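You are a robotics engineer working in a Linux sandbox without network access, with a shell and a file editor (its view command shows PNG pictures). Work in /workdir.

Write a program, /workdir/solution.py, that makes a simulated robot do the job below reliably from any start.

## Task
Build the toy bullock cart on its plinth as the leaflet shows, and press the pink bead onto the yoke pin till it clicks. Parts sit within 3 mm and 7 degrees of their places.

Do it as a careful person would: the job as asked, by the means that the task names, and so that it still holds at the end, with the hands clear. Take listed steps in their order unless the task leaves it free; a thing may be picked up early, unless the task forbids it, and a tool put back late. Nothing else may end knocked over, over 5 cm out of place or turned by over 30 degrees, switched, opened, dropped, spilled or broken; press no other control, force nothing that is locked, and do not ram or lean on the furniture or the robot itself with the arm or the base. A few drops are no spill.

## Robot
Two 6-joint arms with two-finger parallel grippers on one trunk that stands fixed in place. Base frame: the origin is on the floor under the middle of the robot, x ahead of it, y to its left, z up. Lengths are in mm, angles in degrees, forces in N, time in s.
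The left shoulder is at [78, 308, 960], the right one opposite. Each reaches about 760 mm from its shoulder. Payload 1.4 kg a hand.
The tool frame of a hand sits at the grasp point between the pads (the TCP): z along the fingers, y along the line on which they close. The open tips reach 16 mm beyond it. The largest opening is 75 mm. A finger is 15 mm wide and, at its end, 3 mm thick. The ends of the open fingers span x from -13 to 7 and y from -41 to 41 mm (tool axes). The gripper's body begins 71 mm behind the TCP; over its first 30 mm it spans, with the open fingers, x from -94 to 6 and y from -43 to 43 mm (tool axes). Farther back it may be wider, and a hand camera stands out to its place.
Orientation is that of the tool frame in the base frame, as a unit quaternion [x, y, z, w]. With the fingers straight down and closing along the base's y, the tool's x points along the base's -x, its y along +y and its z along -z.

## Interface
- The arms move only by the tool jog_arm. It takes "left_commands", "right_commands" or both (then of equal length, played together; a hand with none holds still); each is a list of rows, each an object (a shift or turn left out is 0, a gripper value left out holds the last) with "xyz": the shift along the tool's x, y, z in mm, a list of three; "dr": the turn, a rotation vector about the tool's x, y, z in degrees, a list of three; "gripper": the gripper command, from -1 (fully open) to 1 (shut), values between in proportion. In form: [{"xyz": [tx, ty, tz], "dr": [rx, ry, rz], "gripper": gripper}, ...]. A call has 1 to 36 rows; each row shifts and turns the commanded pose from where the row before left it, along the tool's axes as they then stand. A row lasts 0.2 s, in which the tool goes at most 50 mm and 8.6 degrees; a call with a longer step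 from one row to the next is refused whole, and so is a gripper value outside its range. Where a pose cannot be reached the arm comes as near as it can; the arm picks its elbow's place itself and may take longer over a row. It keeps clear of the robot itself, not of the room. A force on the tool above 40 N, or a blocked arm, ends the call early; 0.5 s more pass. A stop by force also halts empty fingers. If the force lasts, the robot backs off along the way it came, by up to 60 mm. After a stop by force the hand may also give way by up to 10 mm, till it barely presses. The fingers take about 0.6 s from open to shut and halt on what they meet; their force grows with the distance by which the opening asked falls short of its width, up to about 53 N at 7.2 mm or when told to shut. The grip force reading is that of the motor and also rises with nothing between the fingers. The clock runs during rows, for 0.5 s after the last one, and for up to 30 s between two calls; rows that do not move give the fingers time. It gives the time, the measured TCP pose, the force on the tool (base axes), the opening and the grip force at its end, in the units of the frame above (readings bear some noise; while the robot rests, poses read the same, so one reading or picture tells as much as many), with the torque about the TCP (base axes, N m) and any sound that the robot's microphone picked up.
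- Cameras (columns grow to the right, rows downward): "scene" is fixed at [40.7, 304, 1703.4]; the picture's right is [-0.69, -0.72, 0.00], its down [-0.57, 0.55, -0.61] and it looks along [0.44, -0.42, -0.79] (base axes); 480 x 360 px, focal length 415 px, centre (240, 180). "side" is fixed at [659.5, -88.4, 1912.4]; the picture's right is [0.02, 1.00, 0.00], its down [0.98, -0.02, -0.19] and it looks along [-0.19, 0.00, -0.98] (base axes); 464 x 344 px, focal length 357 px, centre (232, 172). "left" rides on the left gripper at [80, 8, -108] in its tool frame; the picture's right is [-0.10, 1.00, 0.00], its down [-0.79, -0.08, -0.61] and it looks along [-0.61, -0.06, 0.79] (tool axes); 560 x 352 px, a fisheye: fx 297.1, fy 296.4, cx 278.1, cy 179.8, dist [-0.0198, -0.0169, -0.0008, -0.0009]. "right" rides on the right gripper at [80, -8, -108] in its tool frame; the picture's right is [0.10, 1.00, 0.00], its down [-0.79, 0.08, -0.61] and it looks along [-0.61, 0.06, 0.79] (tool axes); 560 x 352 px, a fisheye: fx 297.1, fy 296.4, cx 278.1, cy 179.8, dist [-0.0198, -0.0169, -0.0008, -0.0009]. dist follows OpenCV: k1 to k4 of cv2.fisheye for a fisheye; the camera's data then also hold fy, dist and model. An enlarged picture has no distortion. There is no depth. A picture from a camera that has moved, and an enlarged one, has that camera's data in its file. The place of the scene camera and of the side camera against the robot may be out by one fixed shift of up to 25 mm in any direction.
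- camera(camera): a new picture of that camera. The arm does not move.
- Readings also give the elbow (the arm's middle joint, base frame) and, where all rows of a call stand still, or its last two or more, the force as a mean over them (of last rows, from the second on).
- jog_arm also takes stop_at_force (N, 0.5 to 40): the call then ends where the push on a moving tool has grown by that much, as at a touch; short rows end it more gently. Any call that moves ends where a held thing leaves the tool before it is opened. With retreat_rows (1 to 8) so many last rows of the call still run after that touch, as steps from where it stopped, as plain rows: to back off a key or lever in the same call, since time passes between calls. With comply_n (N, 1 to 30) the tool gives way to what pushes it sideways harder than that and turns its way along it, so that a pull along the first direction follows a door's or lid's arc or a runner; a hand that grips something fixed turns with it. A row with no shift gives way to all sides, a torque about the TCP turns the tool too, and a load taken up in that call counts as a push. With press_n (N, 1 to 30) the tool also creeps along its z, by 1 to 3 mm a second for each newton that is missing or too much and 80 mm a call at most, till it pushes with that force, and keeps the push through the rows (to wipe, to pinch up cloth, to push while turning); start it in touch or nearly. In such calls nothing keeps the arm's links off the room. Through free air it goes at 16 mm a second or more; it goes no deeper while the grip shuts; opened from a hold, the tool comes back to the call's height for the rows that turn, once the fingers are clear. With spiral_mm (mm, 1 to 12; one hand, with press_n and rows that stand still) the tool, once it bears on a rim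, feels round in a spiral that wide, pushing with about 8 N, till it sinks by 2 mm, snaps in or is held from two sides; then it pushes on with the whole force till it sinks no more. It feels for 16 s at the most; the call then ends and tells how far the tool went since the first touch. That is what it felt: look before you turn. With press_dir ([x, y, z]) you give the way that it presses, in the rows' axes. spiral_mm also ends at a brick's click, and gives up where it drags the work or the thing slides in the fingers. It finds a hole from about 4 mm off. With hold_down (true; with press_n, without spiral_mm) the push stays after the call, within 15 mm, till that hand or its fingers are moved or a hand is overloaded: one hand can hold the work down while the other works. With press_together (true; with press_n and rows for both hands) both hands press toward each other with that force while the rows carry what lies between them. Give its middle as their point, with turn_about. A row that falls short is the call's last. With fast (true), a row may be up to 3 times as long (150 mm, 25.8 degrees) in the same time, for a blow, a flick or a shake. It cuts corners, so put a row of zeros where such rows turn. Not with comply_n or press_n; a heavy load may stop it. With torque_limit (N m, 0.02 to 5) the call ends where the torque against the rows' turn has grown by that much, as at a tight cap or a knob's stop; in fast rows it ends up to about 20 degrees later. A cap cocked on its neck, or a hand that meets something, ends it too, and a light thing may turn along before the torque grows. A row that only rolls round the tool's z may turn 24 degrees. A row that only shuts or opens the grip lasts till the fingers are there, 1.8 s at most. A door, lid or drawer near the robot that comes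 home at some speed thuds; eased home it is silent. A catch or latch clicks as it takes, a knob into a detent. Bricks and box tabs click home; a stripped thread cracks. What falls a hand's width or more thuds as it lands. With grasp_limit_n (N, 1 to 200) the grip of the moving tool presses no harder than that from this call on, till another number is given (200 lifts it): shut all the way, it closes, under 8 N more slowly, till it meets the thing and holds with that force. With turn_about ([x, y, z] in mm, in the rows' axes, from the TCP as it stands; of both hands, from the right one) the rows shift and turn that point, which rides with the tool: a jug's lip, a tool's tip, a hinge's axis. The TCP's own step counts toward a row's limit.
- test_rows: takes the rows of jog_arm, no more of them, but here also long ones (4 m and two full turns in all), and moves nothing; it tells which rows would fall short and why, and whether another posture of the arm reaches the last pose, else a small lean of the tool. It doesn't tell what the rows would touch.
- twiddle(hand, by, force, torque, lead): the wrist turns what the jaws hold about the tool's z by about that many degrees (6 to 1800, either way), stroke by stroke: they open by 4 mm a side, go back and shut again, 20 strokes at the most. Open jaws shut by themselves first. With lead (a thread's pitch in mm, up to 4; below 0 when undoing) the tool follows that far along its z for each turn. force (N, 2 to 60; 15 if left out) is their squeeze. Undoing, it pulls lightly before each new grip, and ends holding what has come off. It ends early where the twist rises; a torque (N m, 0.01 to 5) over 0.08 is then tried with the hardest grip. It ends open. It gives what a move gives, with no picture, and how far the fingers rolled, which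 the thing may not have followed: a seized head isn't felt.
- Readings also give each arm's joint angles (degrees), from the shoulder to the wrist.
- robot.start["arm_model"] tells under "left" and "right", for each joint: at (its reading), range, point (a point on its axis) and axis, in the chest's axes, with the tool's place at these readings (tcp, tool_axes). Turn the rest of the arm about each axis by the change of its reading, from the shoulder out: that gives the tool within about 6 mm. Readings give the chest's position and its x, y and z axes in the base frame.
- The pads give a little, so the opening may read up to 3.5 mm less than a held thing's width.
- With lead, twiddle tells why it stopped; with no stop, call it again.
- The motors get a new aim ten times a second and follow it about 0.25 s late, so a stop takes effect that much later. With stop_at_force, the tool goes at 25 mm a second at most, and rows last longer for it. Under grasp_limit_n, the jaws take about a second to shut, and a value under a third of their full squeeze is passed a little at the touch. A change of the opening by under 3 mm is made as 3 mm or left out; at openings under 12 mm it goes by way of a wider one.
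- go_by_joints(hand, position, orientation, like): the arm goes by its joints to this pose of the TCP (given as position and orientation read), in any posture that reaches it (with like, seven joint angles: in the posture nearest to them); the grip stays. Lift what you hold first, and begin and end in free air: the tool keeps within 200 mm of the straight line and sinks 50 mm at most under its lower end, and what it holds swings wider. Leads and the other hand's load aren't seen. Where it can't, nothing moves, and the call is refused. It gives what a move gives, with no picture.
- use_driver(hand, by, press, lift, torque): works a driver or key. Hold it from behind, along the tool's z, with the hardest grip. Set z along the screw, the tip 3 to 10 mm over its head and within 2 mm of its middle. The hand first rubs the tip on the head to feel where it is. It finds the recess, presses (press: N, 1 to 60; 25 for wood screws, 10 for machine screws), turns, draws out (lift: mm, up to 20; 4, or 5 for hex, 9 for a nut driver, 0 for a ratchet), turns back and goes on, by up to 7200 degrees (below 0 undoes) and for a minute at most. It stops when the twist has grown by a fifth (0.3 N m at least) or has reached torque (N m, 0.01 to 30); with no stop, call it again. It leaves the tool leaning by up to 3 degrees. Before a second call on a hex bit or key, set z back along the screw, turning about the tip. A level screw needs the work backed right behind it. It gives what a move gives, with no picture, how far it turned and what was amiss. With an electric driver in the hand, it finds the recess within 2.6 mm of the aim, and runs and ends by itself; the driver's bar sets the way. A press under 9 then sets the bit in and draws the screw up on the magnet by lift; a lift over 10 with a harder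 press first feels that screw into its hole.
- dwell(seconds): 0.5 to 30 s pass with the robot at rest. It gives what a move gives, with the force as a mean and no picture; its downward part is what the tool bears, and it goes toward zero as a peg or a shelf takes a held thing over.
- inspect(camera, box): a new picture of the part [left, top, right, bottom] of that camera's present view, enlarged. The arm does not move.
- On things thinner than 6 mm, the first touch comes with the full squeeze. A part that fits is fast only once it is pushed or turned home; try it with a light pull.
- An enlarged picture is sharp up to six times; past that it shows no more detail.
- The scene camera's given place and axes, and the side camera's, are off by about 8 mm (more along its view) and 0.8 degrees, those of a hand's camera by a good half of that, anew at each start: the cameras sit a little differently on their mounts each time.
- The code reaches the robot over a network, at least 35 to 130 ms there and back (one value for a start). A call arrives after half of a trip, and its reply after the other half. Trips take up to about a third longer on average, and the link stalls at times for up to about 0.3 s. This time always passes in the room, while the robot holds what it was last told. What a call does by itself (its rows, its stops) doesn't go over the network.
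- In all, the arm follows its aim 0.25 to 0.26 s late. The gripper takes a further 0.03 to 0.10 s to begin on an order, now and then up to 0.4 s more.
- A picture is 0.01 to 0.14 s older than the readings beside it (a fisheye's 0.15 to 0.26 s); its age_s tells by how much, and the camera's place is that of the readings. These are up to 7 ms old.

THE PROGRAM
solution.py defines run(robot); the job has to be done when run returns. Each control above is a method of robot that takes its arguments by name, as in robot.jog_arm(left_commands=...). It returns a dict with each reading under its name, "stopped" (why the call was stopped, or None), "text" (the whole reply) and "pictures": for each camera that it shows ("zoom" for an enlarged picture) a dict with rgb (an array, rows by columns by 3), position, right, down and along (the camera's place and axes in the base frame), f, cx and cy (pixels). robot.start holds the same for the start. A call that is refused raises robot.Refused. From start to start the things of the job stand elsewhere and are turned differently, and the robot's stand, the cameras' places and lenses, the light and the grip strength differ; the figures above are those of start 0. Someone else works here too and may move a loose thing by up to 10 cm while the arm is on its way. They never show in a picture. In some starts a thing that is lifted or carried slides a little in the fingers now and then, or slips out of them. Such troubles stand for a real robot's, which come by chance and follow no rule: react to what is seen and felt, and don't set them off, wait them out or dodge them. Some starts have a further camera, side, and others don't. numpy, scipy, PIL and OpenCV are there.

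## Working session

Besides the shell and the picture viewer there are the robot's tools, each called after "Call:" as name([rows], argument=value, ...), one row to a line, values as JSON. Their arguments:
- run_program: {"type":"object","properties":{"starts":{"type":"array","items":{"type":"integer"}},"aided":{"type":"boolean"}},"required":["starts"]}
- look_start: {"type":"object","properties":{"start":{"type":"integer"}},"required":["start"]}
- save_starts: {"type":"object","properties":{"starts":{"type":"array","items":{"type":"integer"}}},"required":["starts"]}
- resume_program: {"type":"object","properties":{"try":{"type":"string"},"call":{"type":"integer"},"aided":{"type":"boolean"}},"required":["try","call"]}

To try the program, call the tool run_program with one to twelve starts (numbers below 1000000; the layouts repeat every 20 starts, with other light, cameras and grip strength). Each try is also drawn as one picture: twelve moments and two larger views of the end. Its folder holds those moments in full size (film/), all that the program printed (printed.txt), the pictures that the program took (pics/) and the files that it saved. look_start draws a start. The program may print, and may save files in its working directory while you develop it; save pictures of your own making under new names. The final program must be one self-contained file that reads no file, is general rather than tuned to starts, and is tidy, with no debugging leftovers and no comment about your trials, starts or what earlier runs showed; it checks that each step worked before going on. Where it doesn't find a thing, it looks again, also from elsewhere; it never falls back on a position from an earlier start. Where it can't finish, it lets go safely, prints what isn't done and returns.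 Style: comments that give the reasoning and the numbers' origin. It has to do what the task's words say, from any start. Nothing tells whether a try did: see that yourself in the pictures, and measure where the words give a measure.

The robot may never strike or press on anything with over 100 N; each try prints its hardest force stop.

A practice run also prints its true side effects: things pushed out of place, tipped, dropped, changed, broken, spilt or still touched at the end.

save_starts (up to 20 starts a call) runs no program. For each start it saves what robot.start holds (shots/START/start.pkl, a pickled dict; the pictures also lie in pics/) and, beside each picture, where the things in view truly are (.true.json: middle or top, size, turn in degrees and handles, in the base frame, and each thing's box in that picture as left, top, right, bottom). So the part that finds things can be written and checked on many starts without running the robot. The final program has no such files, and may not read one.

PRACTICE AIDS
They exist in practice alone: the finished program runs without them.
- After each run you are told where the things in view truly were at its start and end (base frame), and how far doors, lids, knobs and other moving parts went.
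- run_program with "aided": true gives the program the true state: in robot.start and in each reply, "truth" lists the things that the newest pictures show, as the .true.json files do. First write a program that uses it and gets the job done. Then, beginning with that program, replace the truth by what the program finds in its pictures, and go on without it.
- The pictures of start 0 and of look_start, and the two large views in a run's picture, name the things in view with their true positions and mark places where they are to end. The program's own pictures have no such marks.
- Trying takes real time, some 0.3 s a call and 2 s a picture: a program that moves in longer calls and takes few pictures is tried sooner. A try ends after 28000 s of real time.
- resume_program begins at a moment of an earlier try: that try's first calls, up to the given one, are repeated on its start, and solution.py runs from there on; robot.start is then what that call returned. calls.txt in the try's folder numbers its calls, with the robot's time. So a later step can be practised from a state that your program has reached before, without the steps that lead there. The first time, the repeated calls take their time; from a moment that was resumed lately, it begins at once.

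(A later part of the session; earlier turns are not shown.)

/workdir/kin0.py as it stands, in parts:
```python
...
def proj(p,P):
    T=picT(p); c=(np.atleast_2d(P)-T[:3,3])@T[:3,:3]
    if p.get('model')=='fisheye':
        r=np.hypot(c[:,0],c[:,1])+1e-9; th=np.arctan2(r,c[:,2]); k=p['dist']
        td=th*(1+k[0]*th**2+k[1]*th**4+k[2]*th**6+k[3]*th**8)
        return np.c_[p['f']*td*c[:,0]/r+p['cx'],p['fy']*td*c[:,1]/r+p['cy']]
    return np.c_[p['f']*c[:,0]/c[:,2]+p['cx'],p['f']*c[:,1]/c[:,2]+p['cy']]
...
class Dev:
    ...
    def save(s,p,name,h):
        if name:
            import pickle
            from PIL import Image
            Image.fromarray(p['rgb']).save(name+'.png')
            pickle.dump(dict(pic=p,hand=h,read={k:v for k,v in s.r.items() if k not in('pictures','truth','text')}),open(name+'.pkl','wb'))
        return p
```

Call:
run_program(starts=[10,11,12,13,14,15,16,17,18,19])

```text
start 10: the program ran to its end; ended at 4 s after 7 calls; force stops 0; side effects: none; picture: runs/011_start10/film.png
truly, at the start (base frame, mm): cart plinth middle [510.0, 71.0, 777.0], turned -91.0 degrees; brass linchpin middle [409.0, 205.0, 755.0], turned -153.0 degrees; cart side rail middle [502.0, -171.0, 768.0], turned -88.0 degrees; cart wheel middle [445.0, 306.0, 785.0], turned -90.0 degrees; cart wheel middle [445.0, 431.0, 785.0], turned -90.0 degrees; brass linchpin middle [373.0, 522.0, 755.0], turned 48.0 degrees; cart side rail middle [547.0, -169.0, 768.0], turned -88.0 degrees; red cart stake middle [397.0, -183.0, 777.0], turned 92.0 degrees; wooden bullock middle [634.0, -352.0, 798.0], turned 29.0 degrees; yellow cart stake middle [395.0, -133.0, 777.0], turned 92.0 degrees; red cart stake middle [399.0, -233.0, 777.0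], turned 92.0 degrees; red cart stake middle [445.0, -131.0, 777.0], turned 92.0 degrees; cart bed middle [560.0, 368.0, 782.0], turned -90.0 degrees; yellow cart stake middle [449.0, -231.0, 777.0], turned 92.0 degrees; red cart stake middle [447.0, -181.0, 777.0], turned 92.0 degrees; toy milk churn middle [421.0, -287.0, 775.0], turned 92.0 degrees
truly, at the end (base frame, mm): cart plinth middle [510.0, 71.0, 777.0], turned -91.0 degrees; brass linchpin middle [409.0, 205.0, 755.0], turned -153.0 degrees; cart side rail middle [502.0, -171.0, 768.0], turned -88.0 degrees; cart wheel middle [445.0, 306.0, 785.0], turned -90.0 degrees; cart wheel middle [445.0, 431.0, 785.0], turned -90.0 degrees; brass linchpin middle [373.0, 522.0, 755.0], turned 48.0 degrees; cart side rail middle [547.0, -169.0, 768.0], turned -88.0 degrees; red cart stake middle [397.0, -183.0, 777.0], turned 92.0 degrees; wooden bullock middle [634.0, -352.0, 798.0], turned 29.0 degrees; yellow cart stake middle [395.0, -133.0, 777.0], turned 92.0 degrees; red cart stake middle [399.0, -233.0, 777.0], turned 92.0 degrees; red cart stake middle [445.0, -131.0, 777.0], turned 92.0 degrees; cart bed middle [560.0, 368.0, 782.0], turned -90.0 degrees; yellow cart stake middle [449.0, -231.0, 777.0], turned 92.0 degrees; red cart stake middle [447.0, -181.0, 777.0], turned 92.0 degrees; toy milk churn middle [421.0, -287.0, 775.0], turned 92.0 degrees

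start 11: the program ran to its end; ended at 5 s after 7 calls; force stops 0; side effects: none; picture: runs/011_start11/film.png
truly, at the start (base frame, mm): cart plinth middle [480.0, -100.0, 777.0], turned -169.0 degrees; brass linchpin middle [525.0, 80.0, 746.0], turned -24.0 degrees; cart side rail middle [475.0, -322.0, 768.0], turned -86.0 degrees; cart wheel middle [454.0, 176.0, 785.0], turned -90.0 degrees; cart wheel middle [454.0, 301.0, 785.0], turned -90.0 degrees; brass linchpin middle [428.0, 372.0, 760.0], turned -45.0 degrees; cart side rail middle [520.0, -318.0, 768.0], turned -86.0 degrees; red cart stake middle [371.0, -338.0, 777.0], turned 94.0 degrees; wooden bullock middle [622.0, -449.0, 798.0], turned -41.0 degrees; yellow cart stake middle [367.0, -288.0, 777.0], turned 94.0 degrees; red cart stake middle [375.0, -388.0, 777.0], turned 94.0 degrees; red cart stake middle [417.0, -284.0, 777.0], turned 94.0 degrees; cart bed middle [569.0, 238.0, 782.0], turned -90.0 degrees; yellow cart stake middle [425.0, -384.0, 777.0], turned 94.0 degrees; red cart stake middle [421.0, -334.0, 777.0], turned 94.0 degrees; toy milk churn middle [399.0, -441.0, 775.0], turned 94.0 degrees
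truly, at the end (base frame, mm): cart plinth middle [480.0, -100.0, 777.0], turned -169.0 degrees; brass linchpin middle [525.0, 80.0, 746.0], turned -24.0 degrees; cart side rail middle [475.0, -322.0, 768.0], turned -86.0 degrees; cart wheel middle [454.0, 176.0, 785.0], turned -90.0 degrees; cart wheel middle [454.0, 301.0, 785.0], turned -90.0 degrees; brass linchpin middle [428.0, 372.0, 760.0], turned -45.0 degrees; cart side rail middle [520.0, -318.0, 768.0], turned -86.0 degrees; red cart stake middle [371.0, -338.0, 777.0], turned 94.0 degrees; wooden bullock middle [622.0, -449.0, 798.0], turned -41.0 degrees; yellow cart stake middle [367.0, -288.0, 777.0], turned 94.0 degrees; red cart stake middle [375.0, -388.0, 777.0], turned 94.0 degrees; red cart stake middle [417.0, -284.0, 777.0], turned 94.0 degrees; cart bed middle [569.0, 238.0, 782.0], turned -90.0 degrees; yellow cart stake middle [425.0, -384.0, 777.0], turned 94.0 degrees; red cart stake middle [421.0, -334.0, 777.0], turned 94.0 degrees; toy milk churn middle [399.0, -441.0, 775.0], turned 94.0 degrees

start 12: the program ran to its end; ended at 4 s after 7 calls; force stops 0; side effects: none; picture: runs/011_start12/film.png
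truly, at the start (base frame, mm): cart plinth middle [473.0, 11.0, 777.0], turned -89.0 degrees; brass linchpin middle [348.0, 467.0, 755.0], turned -8.0 degrees; cart side rail middle [445.0, -222.0, 768.0], turned -90.0 degrees; cart wheel middle [395.0, 256.0, 785.0], turned -90.0 degrees; cart wheel middle [395.0, 381.0, 785.0], turned -90.0 degrees; brass linchpin middle [304.0, 470.0, 755.0], turned 117.0 degrees; cart side rail middle [490.0, -222.0, 768.0], turned -90.0 degrees; red cart stake middle [340.0, -230.0, 777.0], turned 90.0 degrees; wooden bullock middle [647.0, -212.0, 753.0], turned -89.0 degrees; yellow cart stake middle [340.0, -180.0, 777.0], turned 90.0 degrees; red cart stake middle [340.0, -280.0, 777.0], turned 90.0 degrees; red cart stake middle [390.0, -180.0, 777.0], turned 90.0 degrees; cart bed middle [510.0, 318.0, 782.0], turned -90.0 degrees; yellow cart stake middle [390.0, -280.0, 777.0], turned 90.0 degrees; red cart stake middle [390.0, -230.0, 777.0], turned 90.0 degrees; toy milk churn middle [239.0, -261.0, 752.0], turned -30.0 degrees
truly, at the end (base frame, mm): cart plinth middle [473.0, 11.0, 777.0], turned -89.0 degrees; brass linchpin middle [348.0, 467.0, 755.0], turned -8.0 degrees; cart side rail middle [445.0, -222.0, 768.0], turned -90.0 degrees; cart wheel middle [395.0, 256.0, 785.0], turned -90.0 degrees; cart wheel middle [395.0, 381.0, 785.0], turned -90.0 degrees; brass linchpin middle [304.0, 470.0, 755.0], turned 117.0 degrees; cart side rail middle [490.0, -222.0, 768.0], turned -90.0 degrees; red cart stake middle [340.0, -230.0, 777.0], turned 90.0 degrees; wooden bullock middle [647.0, -212.0, 753.0], turned -89.0 degrees; yellow cart stake middle [340.0, -180.0, 777.0], turned 90.0 degrees; red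 cart stake middle [340.0, -280.0, 777.0], turned 90.0 degrees; red cart stake middle [390.0, -180.0, 777.0], turned 90.0 degrees; cart bed middle [510.0, 318.0, 782.0], turned -90.0 degrees; yellow cart stake middle [390.0, -280.0, 777.0], turned 90.0 degrees; red cart stake middle [390.0, -230.0, 777.0], turned 90.0 degrees; toy milk churn middle [239.0, -261.0, 752.0], turned -30.0 degrees

start 13: the program ran to its end; ended at 3 s after 7 calls; force stops 0; side effects: none; picture: runs/011_start13/film.png
truly, at the start (base frame, mm): cart plinth middle [510.0, 15.0, 777.0], turned 105.0 degrees; brass linchpin middle [484.0, 464.0, 755.0], turned -116.0 degrees; cart side rail middle [523.0, -224.0, 768.0], turned -91.0 degrees; cart wheel middle [495.0, 256.0, 785.0], turned -90.0 degrees; cart wheel middle [495.0, 381.0, 785.0], turned -90.0 degrees; brass linchpin middle [423.0, 474.0, 755.0], turned -148.0 degrees; cart side rail middle [568.0, -224.0, 768.0], turned -91.0 degrees; red cart stake middle [418.0, -231.0, 777.0], turned 89.0 degrees; wooden bullock middle [626.0, -421.0, 798.0], turned -6.0 degrees; yellow cart stake middle [419.0, -181.0, 777.0], turned 89.0 degrees; red cart stake middle [418.0, -281.0, 777.0], turned 89.0 degrees; red cart stake middle [469.0, -181.0, 777.0], turned 89.0 degrees; cart bed middle [610.0, 318.0, 782.0], turned -90.0 degrees; yellow cart stake middle [468.0, -281.0, 777.0], turned 89.0 degrees; red cart stake middle [468.0, -231.0, 777.0], turned 89.0 degrees; toy milk churn middle [420.0, -440.0, 768.0], turned 107.0 degrees
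truly, at the end (base frame, mm): cart plinth middle [510.0, 15.0, 777.0], turned 105.0 degrees; brass linchpin middle [484.0, 464.0, 755.0], turned -116.0 degrees; cart side rail middle [523.0, -224.0, 768.0], turned -91.0 degrees; cart wheel middle [495.0, 256.0, 785.0], turned -90.0 degrees; cart wheel middle [495.0, 381.0, 785.0], turned -90.0 degrees; brass linchpin middle [423.0, 474.0, 755.0], turned -148.0 degrees; cart side rail middle [568.0, -224.0, 768.0], turned -91.0 degrees; red cart stake middle [418.0, -231.0, 777.0], turned 89.0 degrees; wooden bullock middle [626.0, -421.0, 798.0], turned -6.0 degrees; yellow cart stake middle [419.0, -181.0, 777.0], turned 89.0 degrees; red cart stake middle [418.0, -281.0, 777.0], turned 89.0 degrees; red cart stake middle [469.0, -181.0, 777.0], turned 89.0 degrees; cart bed middle [610.0, 318.0, 782.0], turned -90.0 degrees; yellow cart stake middle [468.0, -281.0, 777.0], turned 89.0 degrees; red cart stake middle [468.0, -231.0, 777.0], turned 89.0 degrees; toy milk churn middle [420.0, -440.0, 768.0], turned 107.0 degrees

start 14: the program ran to its end; ended at 4 s after 7 calls; force stops 0; side effects: none; picture: runs/011_start14/film.png
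truly, at the start (base frame, mm): cart plinth middle [542.0, 5.0, 777.0], turned 135.0 degrees; brass linchpin middle [382.0, 327.0, 746.0], turned 84.0 degrees; cart side rail middle [545.0, -222.0, 768.0], turned -90.0 degrees; cart wheel middle [497.0, 253.0, 785.0], turned -90.0 degrees; cart wheel middle [497.0, 378.0, 785.0], turned -90.0 degrees; brass linchpin middle [405.0, 470.0, 755.0], turned -43.0 degrees; cart side rail middle [590.0, -222.0, 768.0], turned -90.0 degrees; red cart stake middle [440.0, -230.0, 777.0], turned 90.0 degrees; wooden bullock middle [675.0, -335.0, 798.0], turned -88.0 degrees; yellow cart stake middle [440.0, -180.0, 777.0], turned 90.0 degrees; red cart stake middle [440.0, -280.0, 777.0], turned 90.0 degrees; red cart stake middle [490.0, -180.0, 777.0], turned 90.0 degrees; cart bed middle [612.0, 314.0, 782.0], turned -90.0 degrees; yellow cart stake middle [490.0, -280.0, 777.0], turned 90.0 degrees; red cart stake middle [490.0, -230.0, 777.0], turned 90.0 degrees; toy milk churn middle [460.0, -335.0, 775.0], turned 90.0 degrees
truly, at the end (base frame, mm): cart plinth middle [542.0, 5.0, 777.0], turned 135.0 degrees; brass linchpin middle [382.0, 327.0, 746.0], turned 84.0 degrees; cart side rail middle [545.0, -222.0, 768.0], turned -90.0 degrees; cart wheel middle [497.0, 253.0, 785.0], turned -90.0 degrees; cart wheel middle [497.0, 378.0, 785.0], turned -90.0 degrees; brass linchpin middle [405.0, 470.0, 755.0], turned -43.0 degrees; cart side rail middle [590.0, -222.0, 768.0], turned -90.0 degrees; red cart stake middle [440.0, -230.0, 777.0], turned 90.0 degrees; wooden bullock middle [675.0, -335.0, 798.0], turned -88.0 degrees; yellow cart stake middle [440.0, -180.0, 777.0], turned 90.0 degrees; red cart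 stake middle [440.0, -280.0, 777.0], turned 90.0 degrees; red cart stake middle [490.0, -180.0, 777.0], turned 90.0 degrees; cart bed middle [612.0, 314.0, 782.0], turned -90.0 degrees; yellow cart stake middle [490.0, -280.0, 777.0], turned 90.0 degrees; red cart stake middle [490.0, -230.0, 777.0], turned 90.0 degrees; toy milk churn middle [460.0, -335.0, 775.0], turned 90.0 degrees

start 15: the program ran to its end; ended at 4 s after 7 calls; force stops 0; side effects: none; picture: runs/011_start15/film.png
truly, at the start (base frame, mm): cart plinth middle [544.0, 66.0, 777.0], turned -158.0 degrees; brass linchpin middle [492.0, 206.0, 755.0], turned -23.0 degrees; cart side rail middle [533.0, -165.0, 768.0], turned -88.0 degrees; cart wheel middle [500.0, 323.0, 785.0], turned -95.0 degrees; cart wheel middle [510.0, 448.0, 785.0], turned -95.0 degrees; brass linchpin middle [481.0, 547.0, 746.0], turned 170.0 degrees; cart side rail middle [578.0, -164.0, 768.0], turned -88.0 degrees; red cart stake middle [428.0, -176.0, 777.0], turned 92.0 degrees; wooden bullock middle [581.0, -279.0, 798.0], turned -155.0 degrees; yellow cart stake middle [427.0, -126.0, 777.0], turned 92.0 degrees; red cart stake middle [430.0, -226.0, 777.0], turned 92.0 degrees; red cart stake middle [477.0, -125.0, 777.0], turned 92.0 degrees; cart bed middle [619.0, 376.0, 782.0], turned -95.0 degrees; yellow cart stake middle [480.0, -225.0, 777.0], turned 92.0 degrees; red cart stake middle [478.0, -175.0, 777.0], turned 92.0 degrees; toy milk churn middle [451.0, -280.0, 775.0], turned 92.0 degrees
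truly, at the end (base frame, mm): cart plinth middle [544.0, 66.0, 777.0], turned -158.0 degrees; brass linchpin middle [492.0, 206.0, 755.0], turned -23.0 degrees; cart side rail middle [533.0, -165.0, 768.0], turned -88.0 degrees; cart wheel middle [500.0, 323.0, 785.0], turned -95.0 degrees; cart wheel middle [510.0, 448.0, 785.0], turned -95.0 degrees; brass linchpin middle [481.0, 547.0, 746.0], turned 170.0 degrees; cart side rail middle [578.0, -164.0, 768.0], turned -88.0 degrees; red cart stake middle [428.0, -176.0, 777.0], turned 92.0 degrees; wooden bullock middle [581.0, -279.0, 798.0], turned -155.0 degrees; yellow cart stake middle [427.0, -126.0, 777.0], turned 92.0 degrees; red cart stake middle [430.0, -226.0, 777.0], turned 92.0 degrees; red cart stake middle [477.0, -125.0, 777.0], turned 92.0 degrees; cart bed middle [619.0, 376.0, 782.0], turned -95.0 degrees; yellow cart stake middle [480.0, -225.0, 777.0], turned 92.0 degrees; red cart stake middle [478.0, -175.0, 777.0], turned 92.0 degrees; toy milk churn middle [451.0, -280.0, 775.0], turned 92.0 degrees

start 16: the program ran to its end; ended at 4 s after 7 calls; force stops 0; side effects: none; picture: runs/011_start16/film.png
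truly, at the start (base frame, mm): cart plinth middle [480.0, 20.0, 777.0], turned -90.0 degrees; brass linchpin middle [339.0, 393.0, 760.0], turned 87.0 degrees; cart side rail middle [464.0, -228.0, 768.0], turned -93.0 degrees; cart wheel middle [393.0, 266.0, 785.0], turned -93.0 degrees; cart wheel middle [399.0, 391.0, 785.0], turned -93.0 degrees; brass linchpin middle [325.0, 159.0, 755.0], turned 113.0 degrees; cart side rail middle [509.0, -231.0, 768.0], turned -93.0 degrees; red cart stake middle [359.0, -231.0, 777.0], turned 87.0 degrees; wooden bullock middle [603.0, -502.0, 779.0], turned -82.0 degrees; yellow cart stake middle [361.0, -181.0, 777.0], turned 87.0 degrees; red cart stake middle [356.0, -281.0, 777.0], turned 87.0 degrees; red cart stake middle [411.0, -183.0, 777.0], turned 87.0 degrees; cart bed middle [511.0, 323.0, 782.0], turned -93.0 degrees; yellow cart stake middle [406.0, -283.0, 777.0], turned 87.0 degrees; red cart stake middle [409.0, -233.0, 777.0], turned 87.0 degrees; toy milk churn middle [253.0, -366.0, 753.0], turned 61.0 degrees
truly, at the end (base frame, mm): cart plinth middle [480.0, 20.0, 777.0], turned -90.0 degrees; brass linchpin middle [339.0, 393.0, 760.0], turned 87.0 degrees; cart side rail middle [464.0, -228.0, 768.0], turned -93.0 degrees; cart wheel middle [393.0, 266.0, 785.0], turned -93.0 degrees; cart wheel middle [399.0, 391.0, 785.0], turned -93.0 degrees; brass linchpin middle [325.0, 159.0, 755.0], turned 113.0 degrees; cart side rail middle [509.0, -231.0, 768.0], turned -93.0 degrees; red cart stake middle [359.0, -231.0, 777.0], turned 87.0 degrees; wooden bullock middle [603.0, -502.0, 779.0], turned -82.0 degrees; yellow cart stake middle [361.0, -181.0, 777.0], turned 87.0 degrees; red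 cart stake middle [356.0, -281.0, 777.0], turned 87.0 degrees; red cart stake middle [411.0, -183.0, 777.0], turned 87.0 degrees; cart bed middle [511.0, 323.0, 782.0], turned -93.0 degrees; yellow cart stake middle [406.0, -283.0, 777.0], turned 87.0 degrees; red cart stake middle [409.0, -233.0, 777.0], turned 87.0 degrees; toy milk churn middle [253.0, -366.0, 753.0], turned 61.0 degrees

start 17: the program ran to its end; ended at 4 s after 7 calls; force stops 0; side effects: none; picture: runs/011_start17/film.png
truly, at the start (base frame, mm): cart plinth middle [457.0, 21.0, 777.0], turned -94.0 degrees; brass linchpin middle [299.0, 282.0, 755.0], turned -95.0 degrees; cart side rail middle [447.0, -231.0, 768.0], turned -93.0 degrees; cart wheel middle [395.0, 256.0, 785.0], turned -90.0 degrees; cart wheel middle [395.0, 381.0, 785.0], turned -90.0 degrees; brass linchpin middle [309.0, 163.0, 755.0], turned -172.0 degrees; cart side rail middle [492.0, -233.0, 768.0], turned -93.0 degrees; red cart stake middle [342.0, -234.0, 777.0], turned 87.0 degrees; wooden bullock middle [649.0, -362.0, 779.0], turned 2.0 degrees; yellow cart stake middle [345.0, -184.0, 777.0], turned 87.0 degrees; red cart stake middle [340.0, -284.0, 777.0], turned 87.0 degrees; red cart stake middle [394.0, -186.0, 777.0], turned 87.0 degrees; cart bed middle [510.0, 318.0, 782.0], turned -90.0 degrees; yellow cart stake middle [390.0, -286.0, 777.0], turned 87.0 degrees; red cart stake middle [392.0, -236.0, 777.0], turned 87.0 degrees; toy milk churn middle [370.0, -485.0, 753.0], turned 155.0 degrees
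truly, at the end (base frame, mm): cart plinth middle [457.0, 21.0, 777.0], turned -94.0 degrees; brass linchpin middle [299.0, 282.0, 755.0], turned -95.0 degrees; cart side rail middle [447.0, -231.0, 768.0], turned -93.0 degrees; cart wheel middle [395.0, 256.0, 785.0], turned -90.0 degrees; cart wheel middle [395.0, 381.0, 785.0], turned -90.0 degrees; brass linchpin middle [309.0, 163.0, 755.0], turned -172.0 degrees; cart side rail middle [492.0, -233.0, 768.0], turned -93.0 degrees; red cart stake middle [342.0, -234.0, 777.0], turned 87.0 degrees; wooden bullock middle [649.0, -362.0, 779.0], turned 2.0 degrees; yellow cart stake middle [345.0, -184.0, 777.0], turned 87.0 degrees; red cart stake middle [340.0, -284.0, 777.0], turned 87.0 degrees; red cart stake middle [394.0, -186.0, 777.0], turned 87.0 degrees; cart bed middle [510.0, 318.0, 782.0], turned -90.0 degrees; yellow cart stake middle [390.0, -286.0, 777.0], turned 87.0 degrees; red cart stake middle [392.0, -236.0, 777.0], turned 87.0 degrees; toy milk churn middle [370.0, -485.0, 753.0], turned 155.0 degrees

start 18: the program ran to its end; ended at 4 s after 7 calls; force stops 0; side effects: none; picture: runs/011_start18/film.png
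truly, at the start (base frame, mm): cart plinth middle [520.0, 62.0, 777.0], turned -89.0 degrees; brass linchpin middle [501.0, 539.0, 746.0], turned 144.0 degrees; cart side rail middle [545.0, -172.0, 768.0], turned -90.0 degrees; cart wheel middle [492.0, 316.0, 785.0], turned -93.0 degrees; cart wheel middle [498.0, 441.0, 785.0], turned -93.0 degrees; brass linchpin middle [402.0, 362.0, 760.0], turned -71.0 degrees; cart side rail middle [590.0, -172.0, 768.0], turned -90.0 degrees; red cart stake middle [440.0, -180.0, 777.0], turned 90.0 degrees; wooden bullock middle [672.0, -392.0, 782.0], turned -174.0 degrees; yellow cart stake middle [440.0, -130.0, 777.0], turned 90.0 degrees; red cart stake middle [440.0, -230.0, 777.0], turned 90.0 degrees; red cart stake middle [490.0, -130.0, 777.0], turned 90.0 degrees; cart bed middle [610.0, 372.0, 782.0], turned -93.0 degrees; yellow cart stake middle [490.0, -230.0, 777.0], turned 90.0 degrees; red cart stake middle [490.0, -180.0, 777.0], turned 90.0 degrees; toy milk churn middle [350.0, -304.0, 752.0], turned -90.0 degrees
truly, at the end (base frame, mm): cart plinth middle [520.0, 62.0, 777.0], turned -89.0 degrees; brass linchpin middle [501.0, 539.0, 746.0], turned 144.0 degrees; cart side rail middle [545.0, -172.0, 768.0], turned -90.0 degrees; cart wheel middle [492.0, 316.0, 785.0], turned -93.0 degrees; cart wheel middle [498.0, 441.0, 785.0], turned -93.0 degrees; brass linchpin middle [402.0, 362.0, 760.0], turned -71.0 degrees; cart side rail middle [590.0, -172.0, 768.0], turned -90.0 degrees; red cart stake middle [440.0, -180.0, 777.0], turned 90.0 degrees; wooden bullock middle [672.0, -392.0, 782.0], turned -174.0 degrees; yellow cart stake middle [440.0, -130.0, 777.0], turned 90.0 degrees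; red cart stake middle [440.0, -230.0, 777.0], turned 90.0 degrees; red cart stake middle [490.0, -130.0, 777.0], turned 90.0 degrees; cart bed middle [610.0, 372.0, 782.0], turned -93.0 degrees; yellow cart stake middle [490.0, -230.0, 777.0], turned 90.0 degrees; red cart stake middle [490.0, -180.0, 777.0], turned 90.0 degrees; toy milk churn middle [350.0, -304.0, 752.0], turned -90.0 degrees

start 19: the program ran to its end; ended at 5 s after 7 calls; force stops 0; side effects: none; picture: runs/011_start19/film.png
truly, at the start (base frame, mm): cart plinth middle [549.0, -22.0, 777.0], turned 178.0 degrees; brass linchpin middle [397.0, 335.0, 755.0], turned 13.0 degrees; cart side rail middle [548.0, -222.0, 768.0], turned -91.0 degrees; cart wheel middle [495.0, 206.0, 785.0], turned -90.0 degrees; cart wheel middle [495.0, 331.0, 785.0], turned -90.0 degrees; brass linchpin middle [404.0, 422.0, 755.0], turned -150.0 degrees; cart side rail middle [593.0, -223.0, 768.0], turned -91.0 degrees; red cart stake middle [443.0, -228.0, 777.0], turned 89.0 degrees; wooden bullock middle [767.0, -397.0, 753.0], turned -72.0 degrees; yellow cart stake middle [444.0, -178.0, 777.0], turned 89.0 degrees; red cart stake middle [442.0, -278.0, 777.0], turned 89.0 degrees; red cart stake middle [494.0, -179.0, 777.0], turned 89.0 degrees; cart bed middle [610.0, 268.0, 782.0], turned -90.0 degrees; yellow cart stake middle [492.0, -279.0, 777.0], turned 89.0 degrees; red cart stake middle [493.0, -229.0, 777.0], turned 89.0 degrees; toy milk churn middle [348.0, -249.0, 752.0], turned 126.0 degrees
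truly, at the end (base frame, mm): cart plinth middle [549.0, -22.0, 777.0], turned 178.0 degrees; brass linchpin middle [397.0, 335.0, 755.0], turned 13.0 degrees; cart side rail middle [548.0, -222.0, 768.0], turned -91.0 degrees; cart wheel middle [495.0, 206.0, 785.0], turned -90.0 degrees; cart wheel middle [495.0, 331.0, 785.0], turned -90.0 degrees; brass linchpin middle [404.0, 422.0, 755.0], turned -150.0 degrees; cart side rail middle [593.0, -223.0, 768.0], turned -91.0 degrees; red cart stake middle [443.0, -228.0, 777.0], turned 89.0 degrees; wooden bullock middle [767.0, -397.0, 753.0], turned -72.0 degrees; yellow cart stake middle [444.0, -178.0, 777.0], turned 89.0 degrees; red cart stake middle [442.0, -278.0, 777.0], turned 89.0 degrees; red cart stake middle [494.0, -179.0, 777.0], turned 89.0 degrees; cart bed middle [610.0, 268.0, 782.0], turned -90.0 degrees; yellow cart stake middle [492.0, -279.0, 777.0], turned 89.0 degrees; red cart stake middle [493.0, -229.0, 777.0], turned 89.0 degrees; toy milk churn middle [348.0, -249.0, 752.0], turned 126.0 degrees
```

```bash
cd /workdir; python3 - <<'EOF'
import pickle,glob,numpy as np,cv2,json
from kin0 import *
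from PIL import Image
tiles=[]
for s in range(20):
    d=glob.glob(f'runs/01[01]_start{s}')[0]
    p=pickle.load(open(d+'/side_R.pkl','rb'))['pic']
    T=json.load(open(f'shots/{s}/pics/000_scene.true.json'))['things']
    r=np.mean([t['centre'] for t in T if 'rail' in t['name']],0)
    X,Y=np.meshgrid(r[0]+np.linspace(290,-290,400),r[1]+np.linspace(130,-370,345),indexing='ij')
    uv=proj(p,np.c_[X.ravel(),Y.ravel(),np.full(X.size,760)]).astype('f4').reshape(400,345,2)
    im=cv2.remap(p['rgb'],uv[...,0],uv[...,1],cv2.INTER_LINEAR); cv2.putText(im,str(s),(2,16),0,.6,(255,255,0),2); tiles.append(im)
Image.fromarray(np.vstack([np.hstack(tiles[i:i+5]) for i in range(0,20,5)])).save('v/a.png')
EOF
```

```text
(no output)
```

View /workdir/v/a.png

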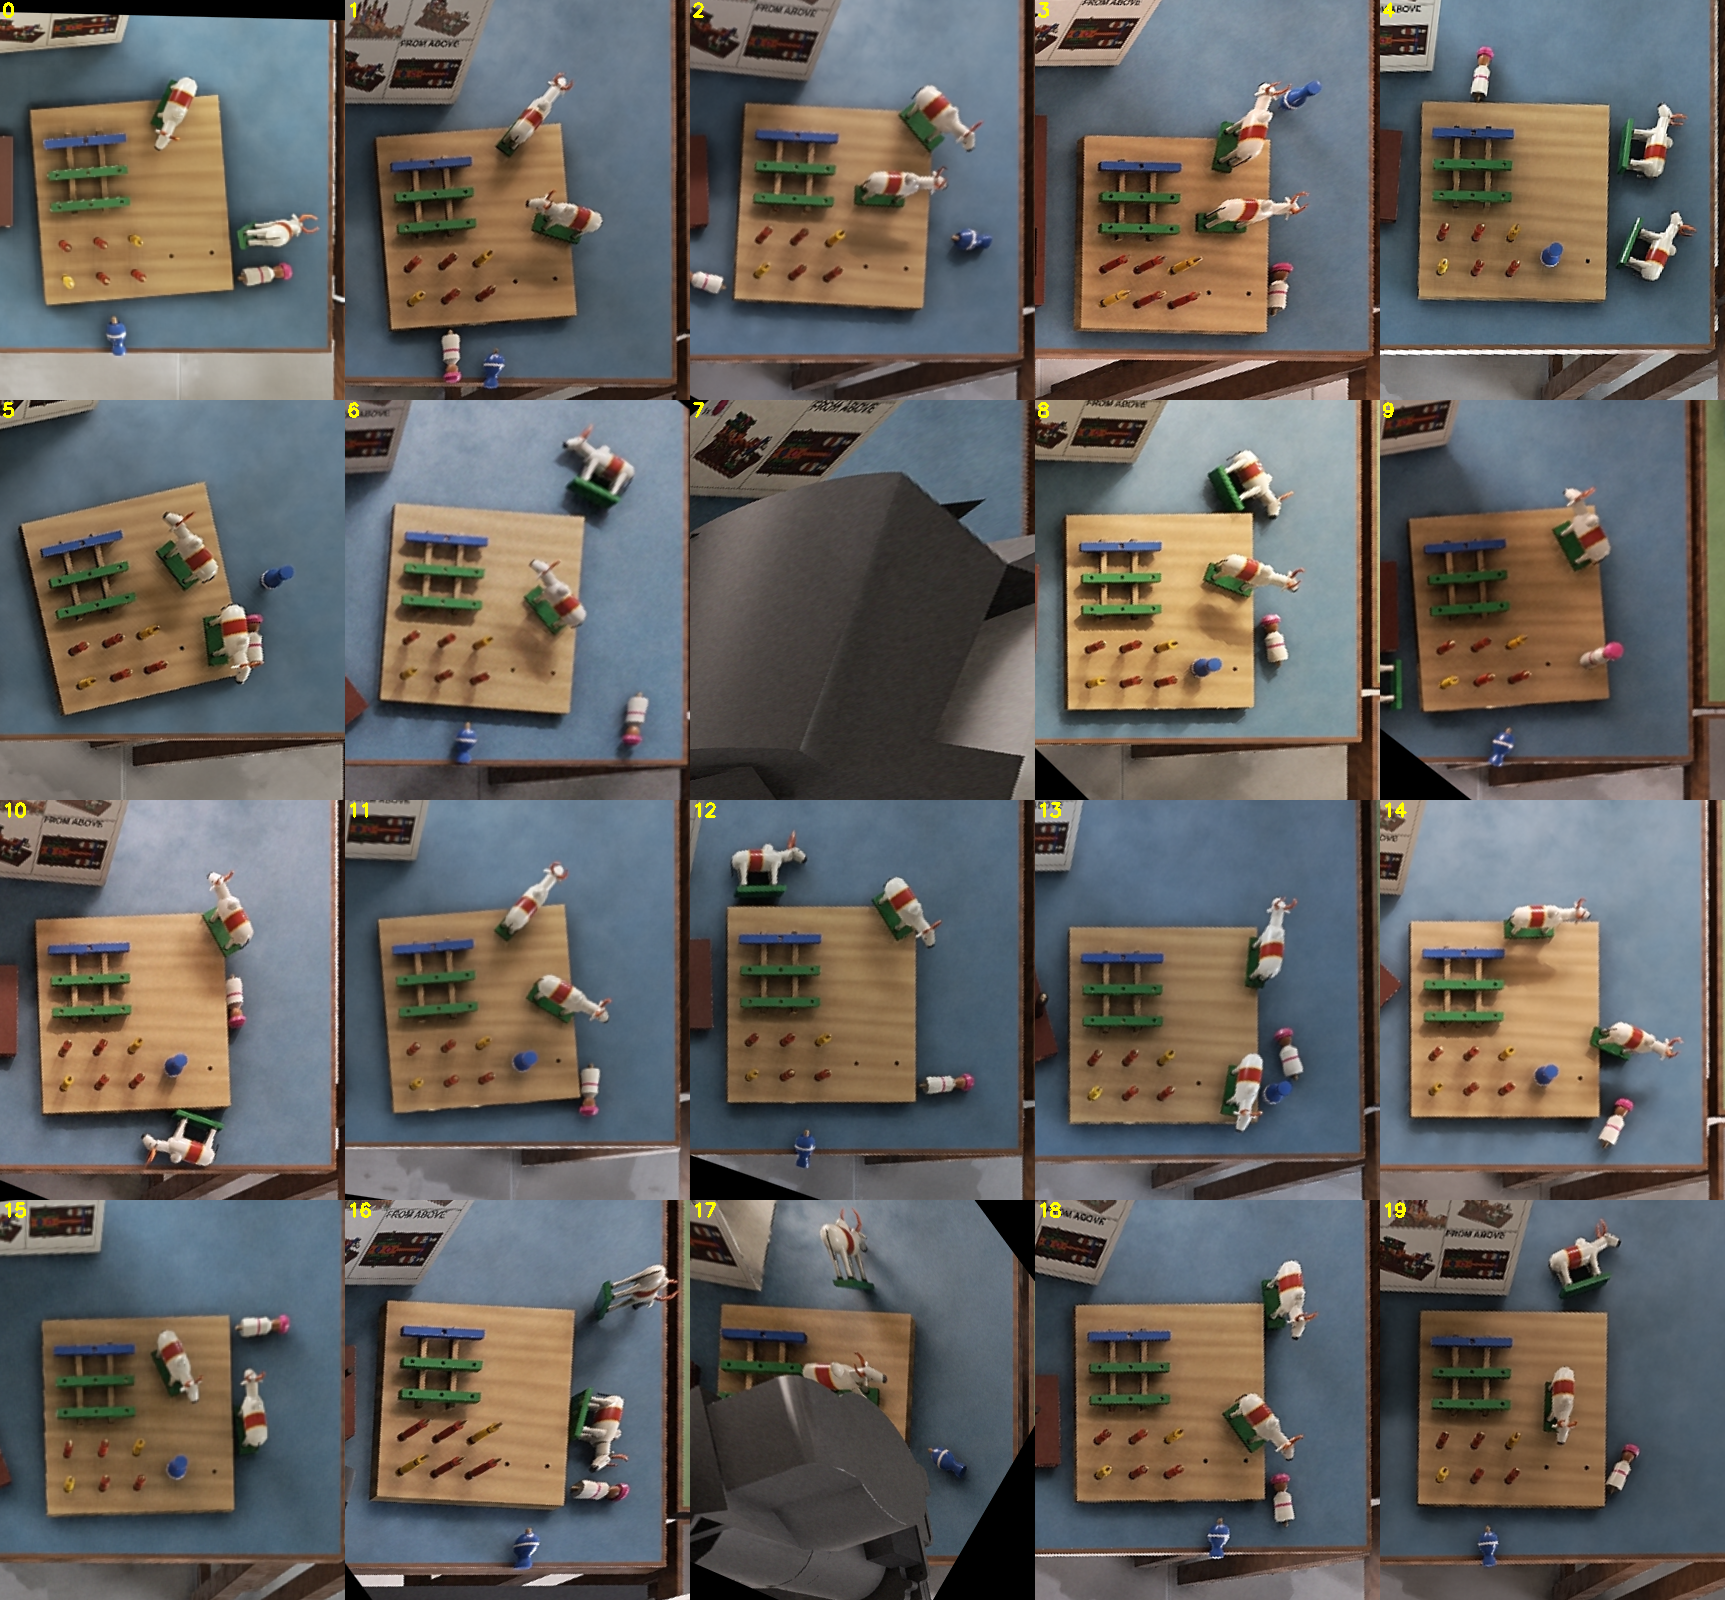

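```bash
cd /workdir && ls && cat kin0.py && cat tile.py
```

```text
__pycache__
an1.py
kin0.py
pics
runs
shots
solution.py
start0
tile.py
v
import numpy as np
from scipy.spatial.transform import Rotation as Rot
def pose(r,h):
    T=np.eye(4); T[:3,:3]=Rot.from_quat(r[h+'_orientation']).as_matrix(); T[:3,3]=r[h+'_position']; return T
def rows_between(A,B,step=35,ang=6.5):
    rv=Rot.from_matrix(A[:3,:3].T@B[:3,:3]).as_rotvec(); d=B[:3,3]-A[:3,3]
    n=int(max(1,np.ceil(np.linalg.norm(d)/step),np.ceil(np.degrees(np.linalg.norm(rv))/ang)))
    R=A[:3,:3]; out=[]
    for i in range(n):
        out.append({'xyz':(R.T@d/n).tolist(),'dr':np.degrees(rv/n).tolist()}); R=R@Rot.from_rotvec(rv/n).as_matrix()
    return out
SIDE={'left':1,'right':-1}
L1=264.;L2=np.hypot(245,60);A2=np.arctan2(60,245);L3=74.;L4=166.3;OX=44.
# q = heading, shoulder, elbow, wrist pitch, wrist yaw (0 = straight), roll
def qread(r,h):
    a=np.array(r[h+'_joint angles']); s=SIDE[h]
    return np.radians([-s*a[0],a[1],a[3],a[4],s*(a[5]-90),-s*a[6]])
def Rx(a): c,s=np.cos(a),np.sin(a); return np.array([[1,0,0],[0,c,-s],[0,s,c]])
def Ry(a): c,s=np.cos(a),np.sin(a); return np.array([[c,0,s],[0,1,0],[-s,0,c]])
def Rz(a): c,s=np.cos(a),np.sin(a); return np.array([[c,-s,0],[s,c,0],[0,0,1]])
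def fk(h,q):
    R=Rz(q[0]); p=np.array([60,300*SIDE[h],960.])+R@[20,0,0]
    R=R@Ry(q[1]); p=p+R@[0,0,L1]
    R=R@Ry(q[2]); p=p+R@[-60,0,245]
    R=R@Ry(q[3]); p=p+R@[0,0,L3]
    R=R@Rx(-q[4])@Rz(q[5]); p=p+R@[OX,0,L4]
    T=np.eye(4);T[:3,:3]=R;T[:3,3]=p; return T
LO=np.radians([-140,-88,16,-88,-88,-118]);HI=np.radians([140,118,175,88,88,118])
def ik(h,T):
    R=T[:3,:3]; W=T[:3,3]-R@[OX,0,L4]-[60,300*SIDE[h],960.]
    q0=np.arctan2(W[1],W[0]); R=Rz(-q0)@R; z=R[:,2]
    q4=np.arcsin(z[1]); pit=np.arctan2(z[0],z[2])%(2*np.pi)
    M=Rx(q4)@Ry(-pit)@R; q5=np.arctan2(M[1,0],M[0,0])
    r=np.hypot(W[0],W[1])-20-L3*np.sin(pit); u=W[2]-L3*np.cos(pit)
    c=(r*r+u*u-L1*L1-L2*L2)/(2*L1*L2)
    if abs(c)>1: return None
    e=np.arccos(c); q1=np.arctan2(r,u)-np.arctan2(L2*np.sin(e),L1+L2*np.cos(e)); q2=e+A2
    q=np.array([q0,q1,q2,pit-q1-q2,q4,q5])
    return q if np.all(q>LO) and np.all(q<HI) else None
def camT(h):
    s=SIDE[h]; al=np.array([-0.61,-0.06*s,0.79]); al/=np.linalg.norm(al)
    ri=np.array([-0.10*s,1,0.]); ri-=al*(ri@al); ri/=np.linalg.norm(ri)
    T=np.eye(4); T[:3,:3]=np.c_[ri,np.cross(al,ri),al]; T[:3,3]=[80,8*s,-108]; return T
def picT(p):
    T=np.eye(4); T[:3,:3]=np.c_[p['right'],p['down'],p['along']]; T[:3,3]=p['position']; return T
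def path_rows(h,A,B,grip=None):
    qa,qb=ik(h,A),ik(h,B)
    n=1
    while True:
        Ts=[fk(h,qa+(qb-qa)*k/n) for k in range(n+1)]; Ts[0]=A
        rows=[]
        for a,b in zip(Ts,Ts[1:]):
            D=np.linalg.inv(a)@b; rows.append({'xyz':D[:3,3].tolist(),'dr':np.degrees(Rot.from_matrix(D[:3,:3]).as_rotvec()).tolist()})
        if max(np.linalg.norm(r['xyz']) for r in rows)<40 and max(np.linalg.norm(r['dr']) for r in rows)<8: return rows
        n+=1

def proj(p,P):
    T=picT(p); c=(np.atleast_2d(P)-T[:3,3])@T[:3,:3]
    if p.get('model')=='fisheye':
        r=np.hypot(c[:,0],c[:,1])+1e-9; th=np.arctan2(r,c[:,2]); k=p['dist']
        td=th*(1+k[0]*th**2+k[1]*th**4+k[2]*th**6+k[3]*th**8)
        return np.c_[p['f']*td*c[:,0]/r+p['cx'],p['fy']*td*c[:,1]/r+p['cy']]
    return np.c_[p['f']*c[:,0]/c[:,2]+p['cx'],p['f']*c[:,1]/c[:,2]+p['cy']]
def view_pose(h,target,az,el,dist,up=14,zmin=870):
    """tool pose whose camera sees target from azimuth/elevation (deg); nearest feasible."""
    best=None
    for daz in range(-60,61,10):
      for de in range(-30,31,5):
        for roll in (0,-15,15,-30,30,-50,50):
          for dd in (0,30,60):
            a,e=np.radians(az+daz),np.radians(el+de)
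            v=np.array([np.cos(a)*np.cos(e),np.sin(a)*np.cos(e),-np.sin(e)])
            ri=np.array([-np.sin(a),np.cos(a),0]); R=np.c_[ri,np.cross(v,ri),v]
            R=R@Rz(np.radians(roll))@Rx(-np.radians(up))
            C=np.eye(4);C[:3,:3]=R;C[:3,3]=np.array(target)-v*(dist+dd)
            T=C@np.linalg.inv(camT(h)); cost=abs(daz)+1.5*abs(de)+0.5*abs(roll)+0.3*dd
            if best is not None and cost>=best[0]: continue
            if T[2,3]<zmin or C[2,3]<zmin or T[0,3]>660: continue
            q=ik(h,T)
            if q is None or np.any(q<LO+0.03) or np.any(q>HI-0.03): continue
            best=(cost,T)
    return best[1] if best else None
class Dev:
    def __init__(s,robot):
        s.robot=robot; s.r=robot.start; s.cmd={h:pose(s.r,h) for h in SIDE}; s.log=[]
        s.pic0={h:dict(p) for h,p in s.r['pictures'].items()}
    def go(s,h,T,grip=None):
        rows=path_rows(h,s.cmd[h],T)
        if grip is not None: rows[0]['gripper']=grip
        rows+=[{}]
        for i in range(0,len(rows),36):
            s.r=s.robot.jog_arm(**{h+'_commands':rows[i:i+36]})
            if s.r['stopped']: print('STOP',s.r['stopped'])
        s.cmd[h]=T
    def zoom(s,h,P,mag,name=None):
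        p=dict(s.pic0[h])
        if h in SIDE:
            C=pose(s.r,h)@camT(h); p.update(right=C[:3,0],down=C[:3,1],along=C[:3,2],position=C[:3,3])
        H,W=p['rgb'].shape[:2]
        u,v=proj(p,np.array(P,float))[0]; w,hh=W/mag/2,H/mag/2
        u=np.clip(u,w,W-w); v=np.clip(v,hh,H-hh)
        r=s.robot.inspect(camera=h,box=[int(u-w),int(v-hh),int(u+w),int(v+hh)])
        return s.save(r['pictures']['zoom'],name,h)
    def shot(s,h,name=None):
        return s.save(s.robot.camera(camera=h)['pictures'][h],name,h)
    def save(s,p,name,h):
        if name:
            import pickle
            from PIL import Image
            Image.fromarray(p['rgb']).save(name+'.png')
            pickle.dump(dict(pic=p,hand=h,read={k:v for k,v in s.r.items() if k not in('pictures','truth','text')}),open(name+'.pkl','wb'))
        return p
import sys
from PIL import Image, ImageDraw
def tile(files, out, cols=2, scale=1.0, flip=False):
    ims=[Image.open(f).convert('RGB') for f in files]
    if flip: ims=[i.rotate(180) for i in ims]
    ims=[i.resize((int(i.width*scale),int(i.height*scale)),Image.LANCZOS) for i in ims]
    w=max(i.width for i in ims); h=max(i.height for i in ims)
    rows=(len(ims)+cols-1)//cols
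    T=Image.new('RGB',(w*cols,h*rows))
    for k,(i,f) in enumerate(zip(ims,files)):
        d=ImageDraw.Draw(i); t='/'.join(f.replace('/pics','').split('/')[-2:])[:-4]; d.rectangle([0,0,6*len(t)+4,11],fill=(0,0,0)); d.text((2,0),t,fill=(255,255,0))
        T.paste(i,((k%cols)*w,(k//cols)*h))
    T.save(out)
if __name__=='__main__':
    sc=float(sys.argv[3])   # negative scale: turn by 180 degrees
    tile(sys.argv[4:],sys.argv[1],int(sys.argv[2]),abs(sc),sc<0)
```

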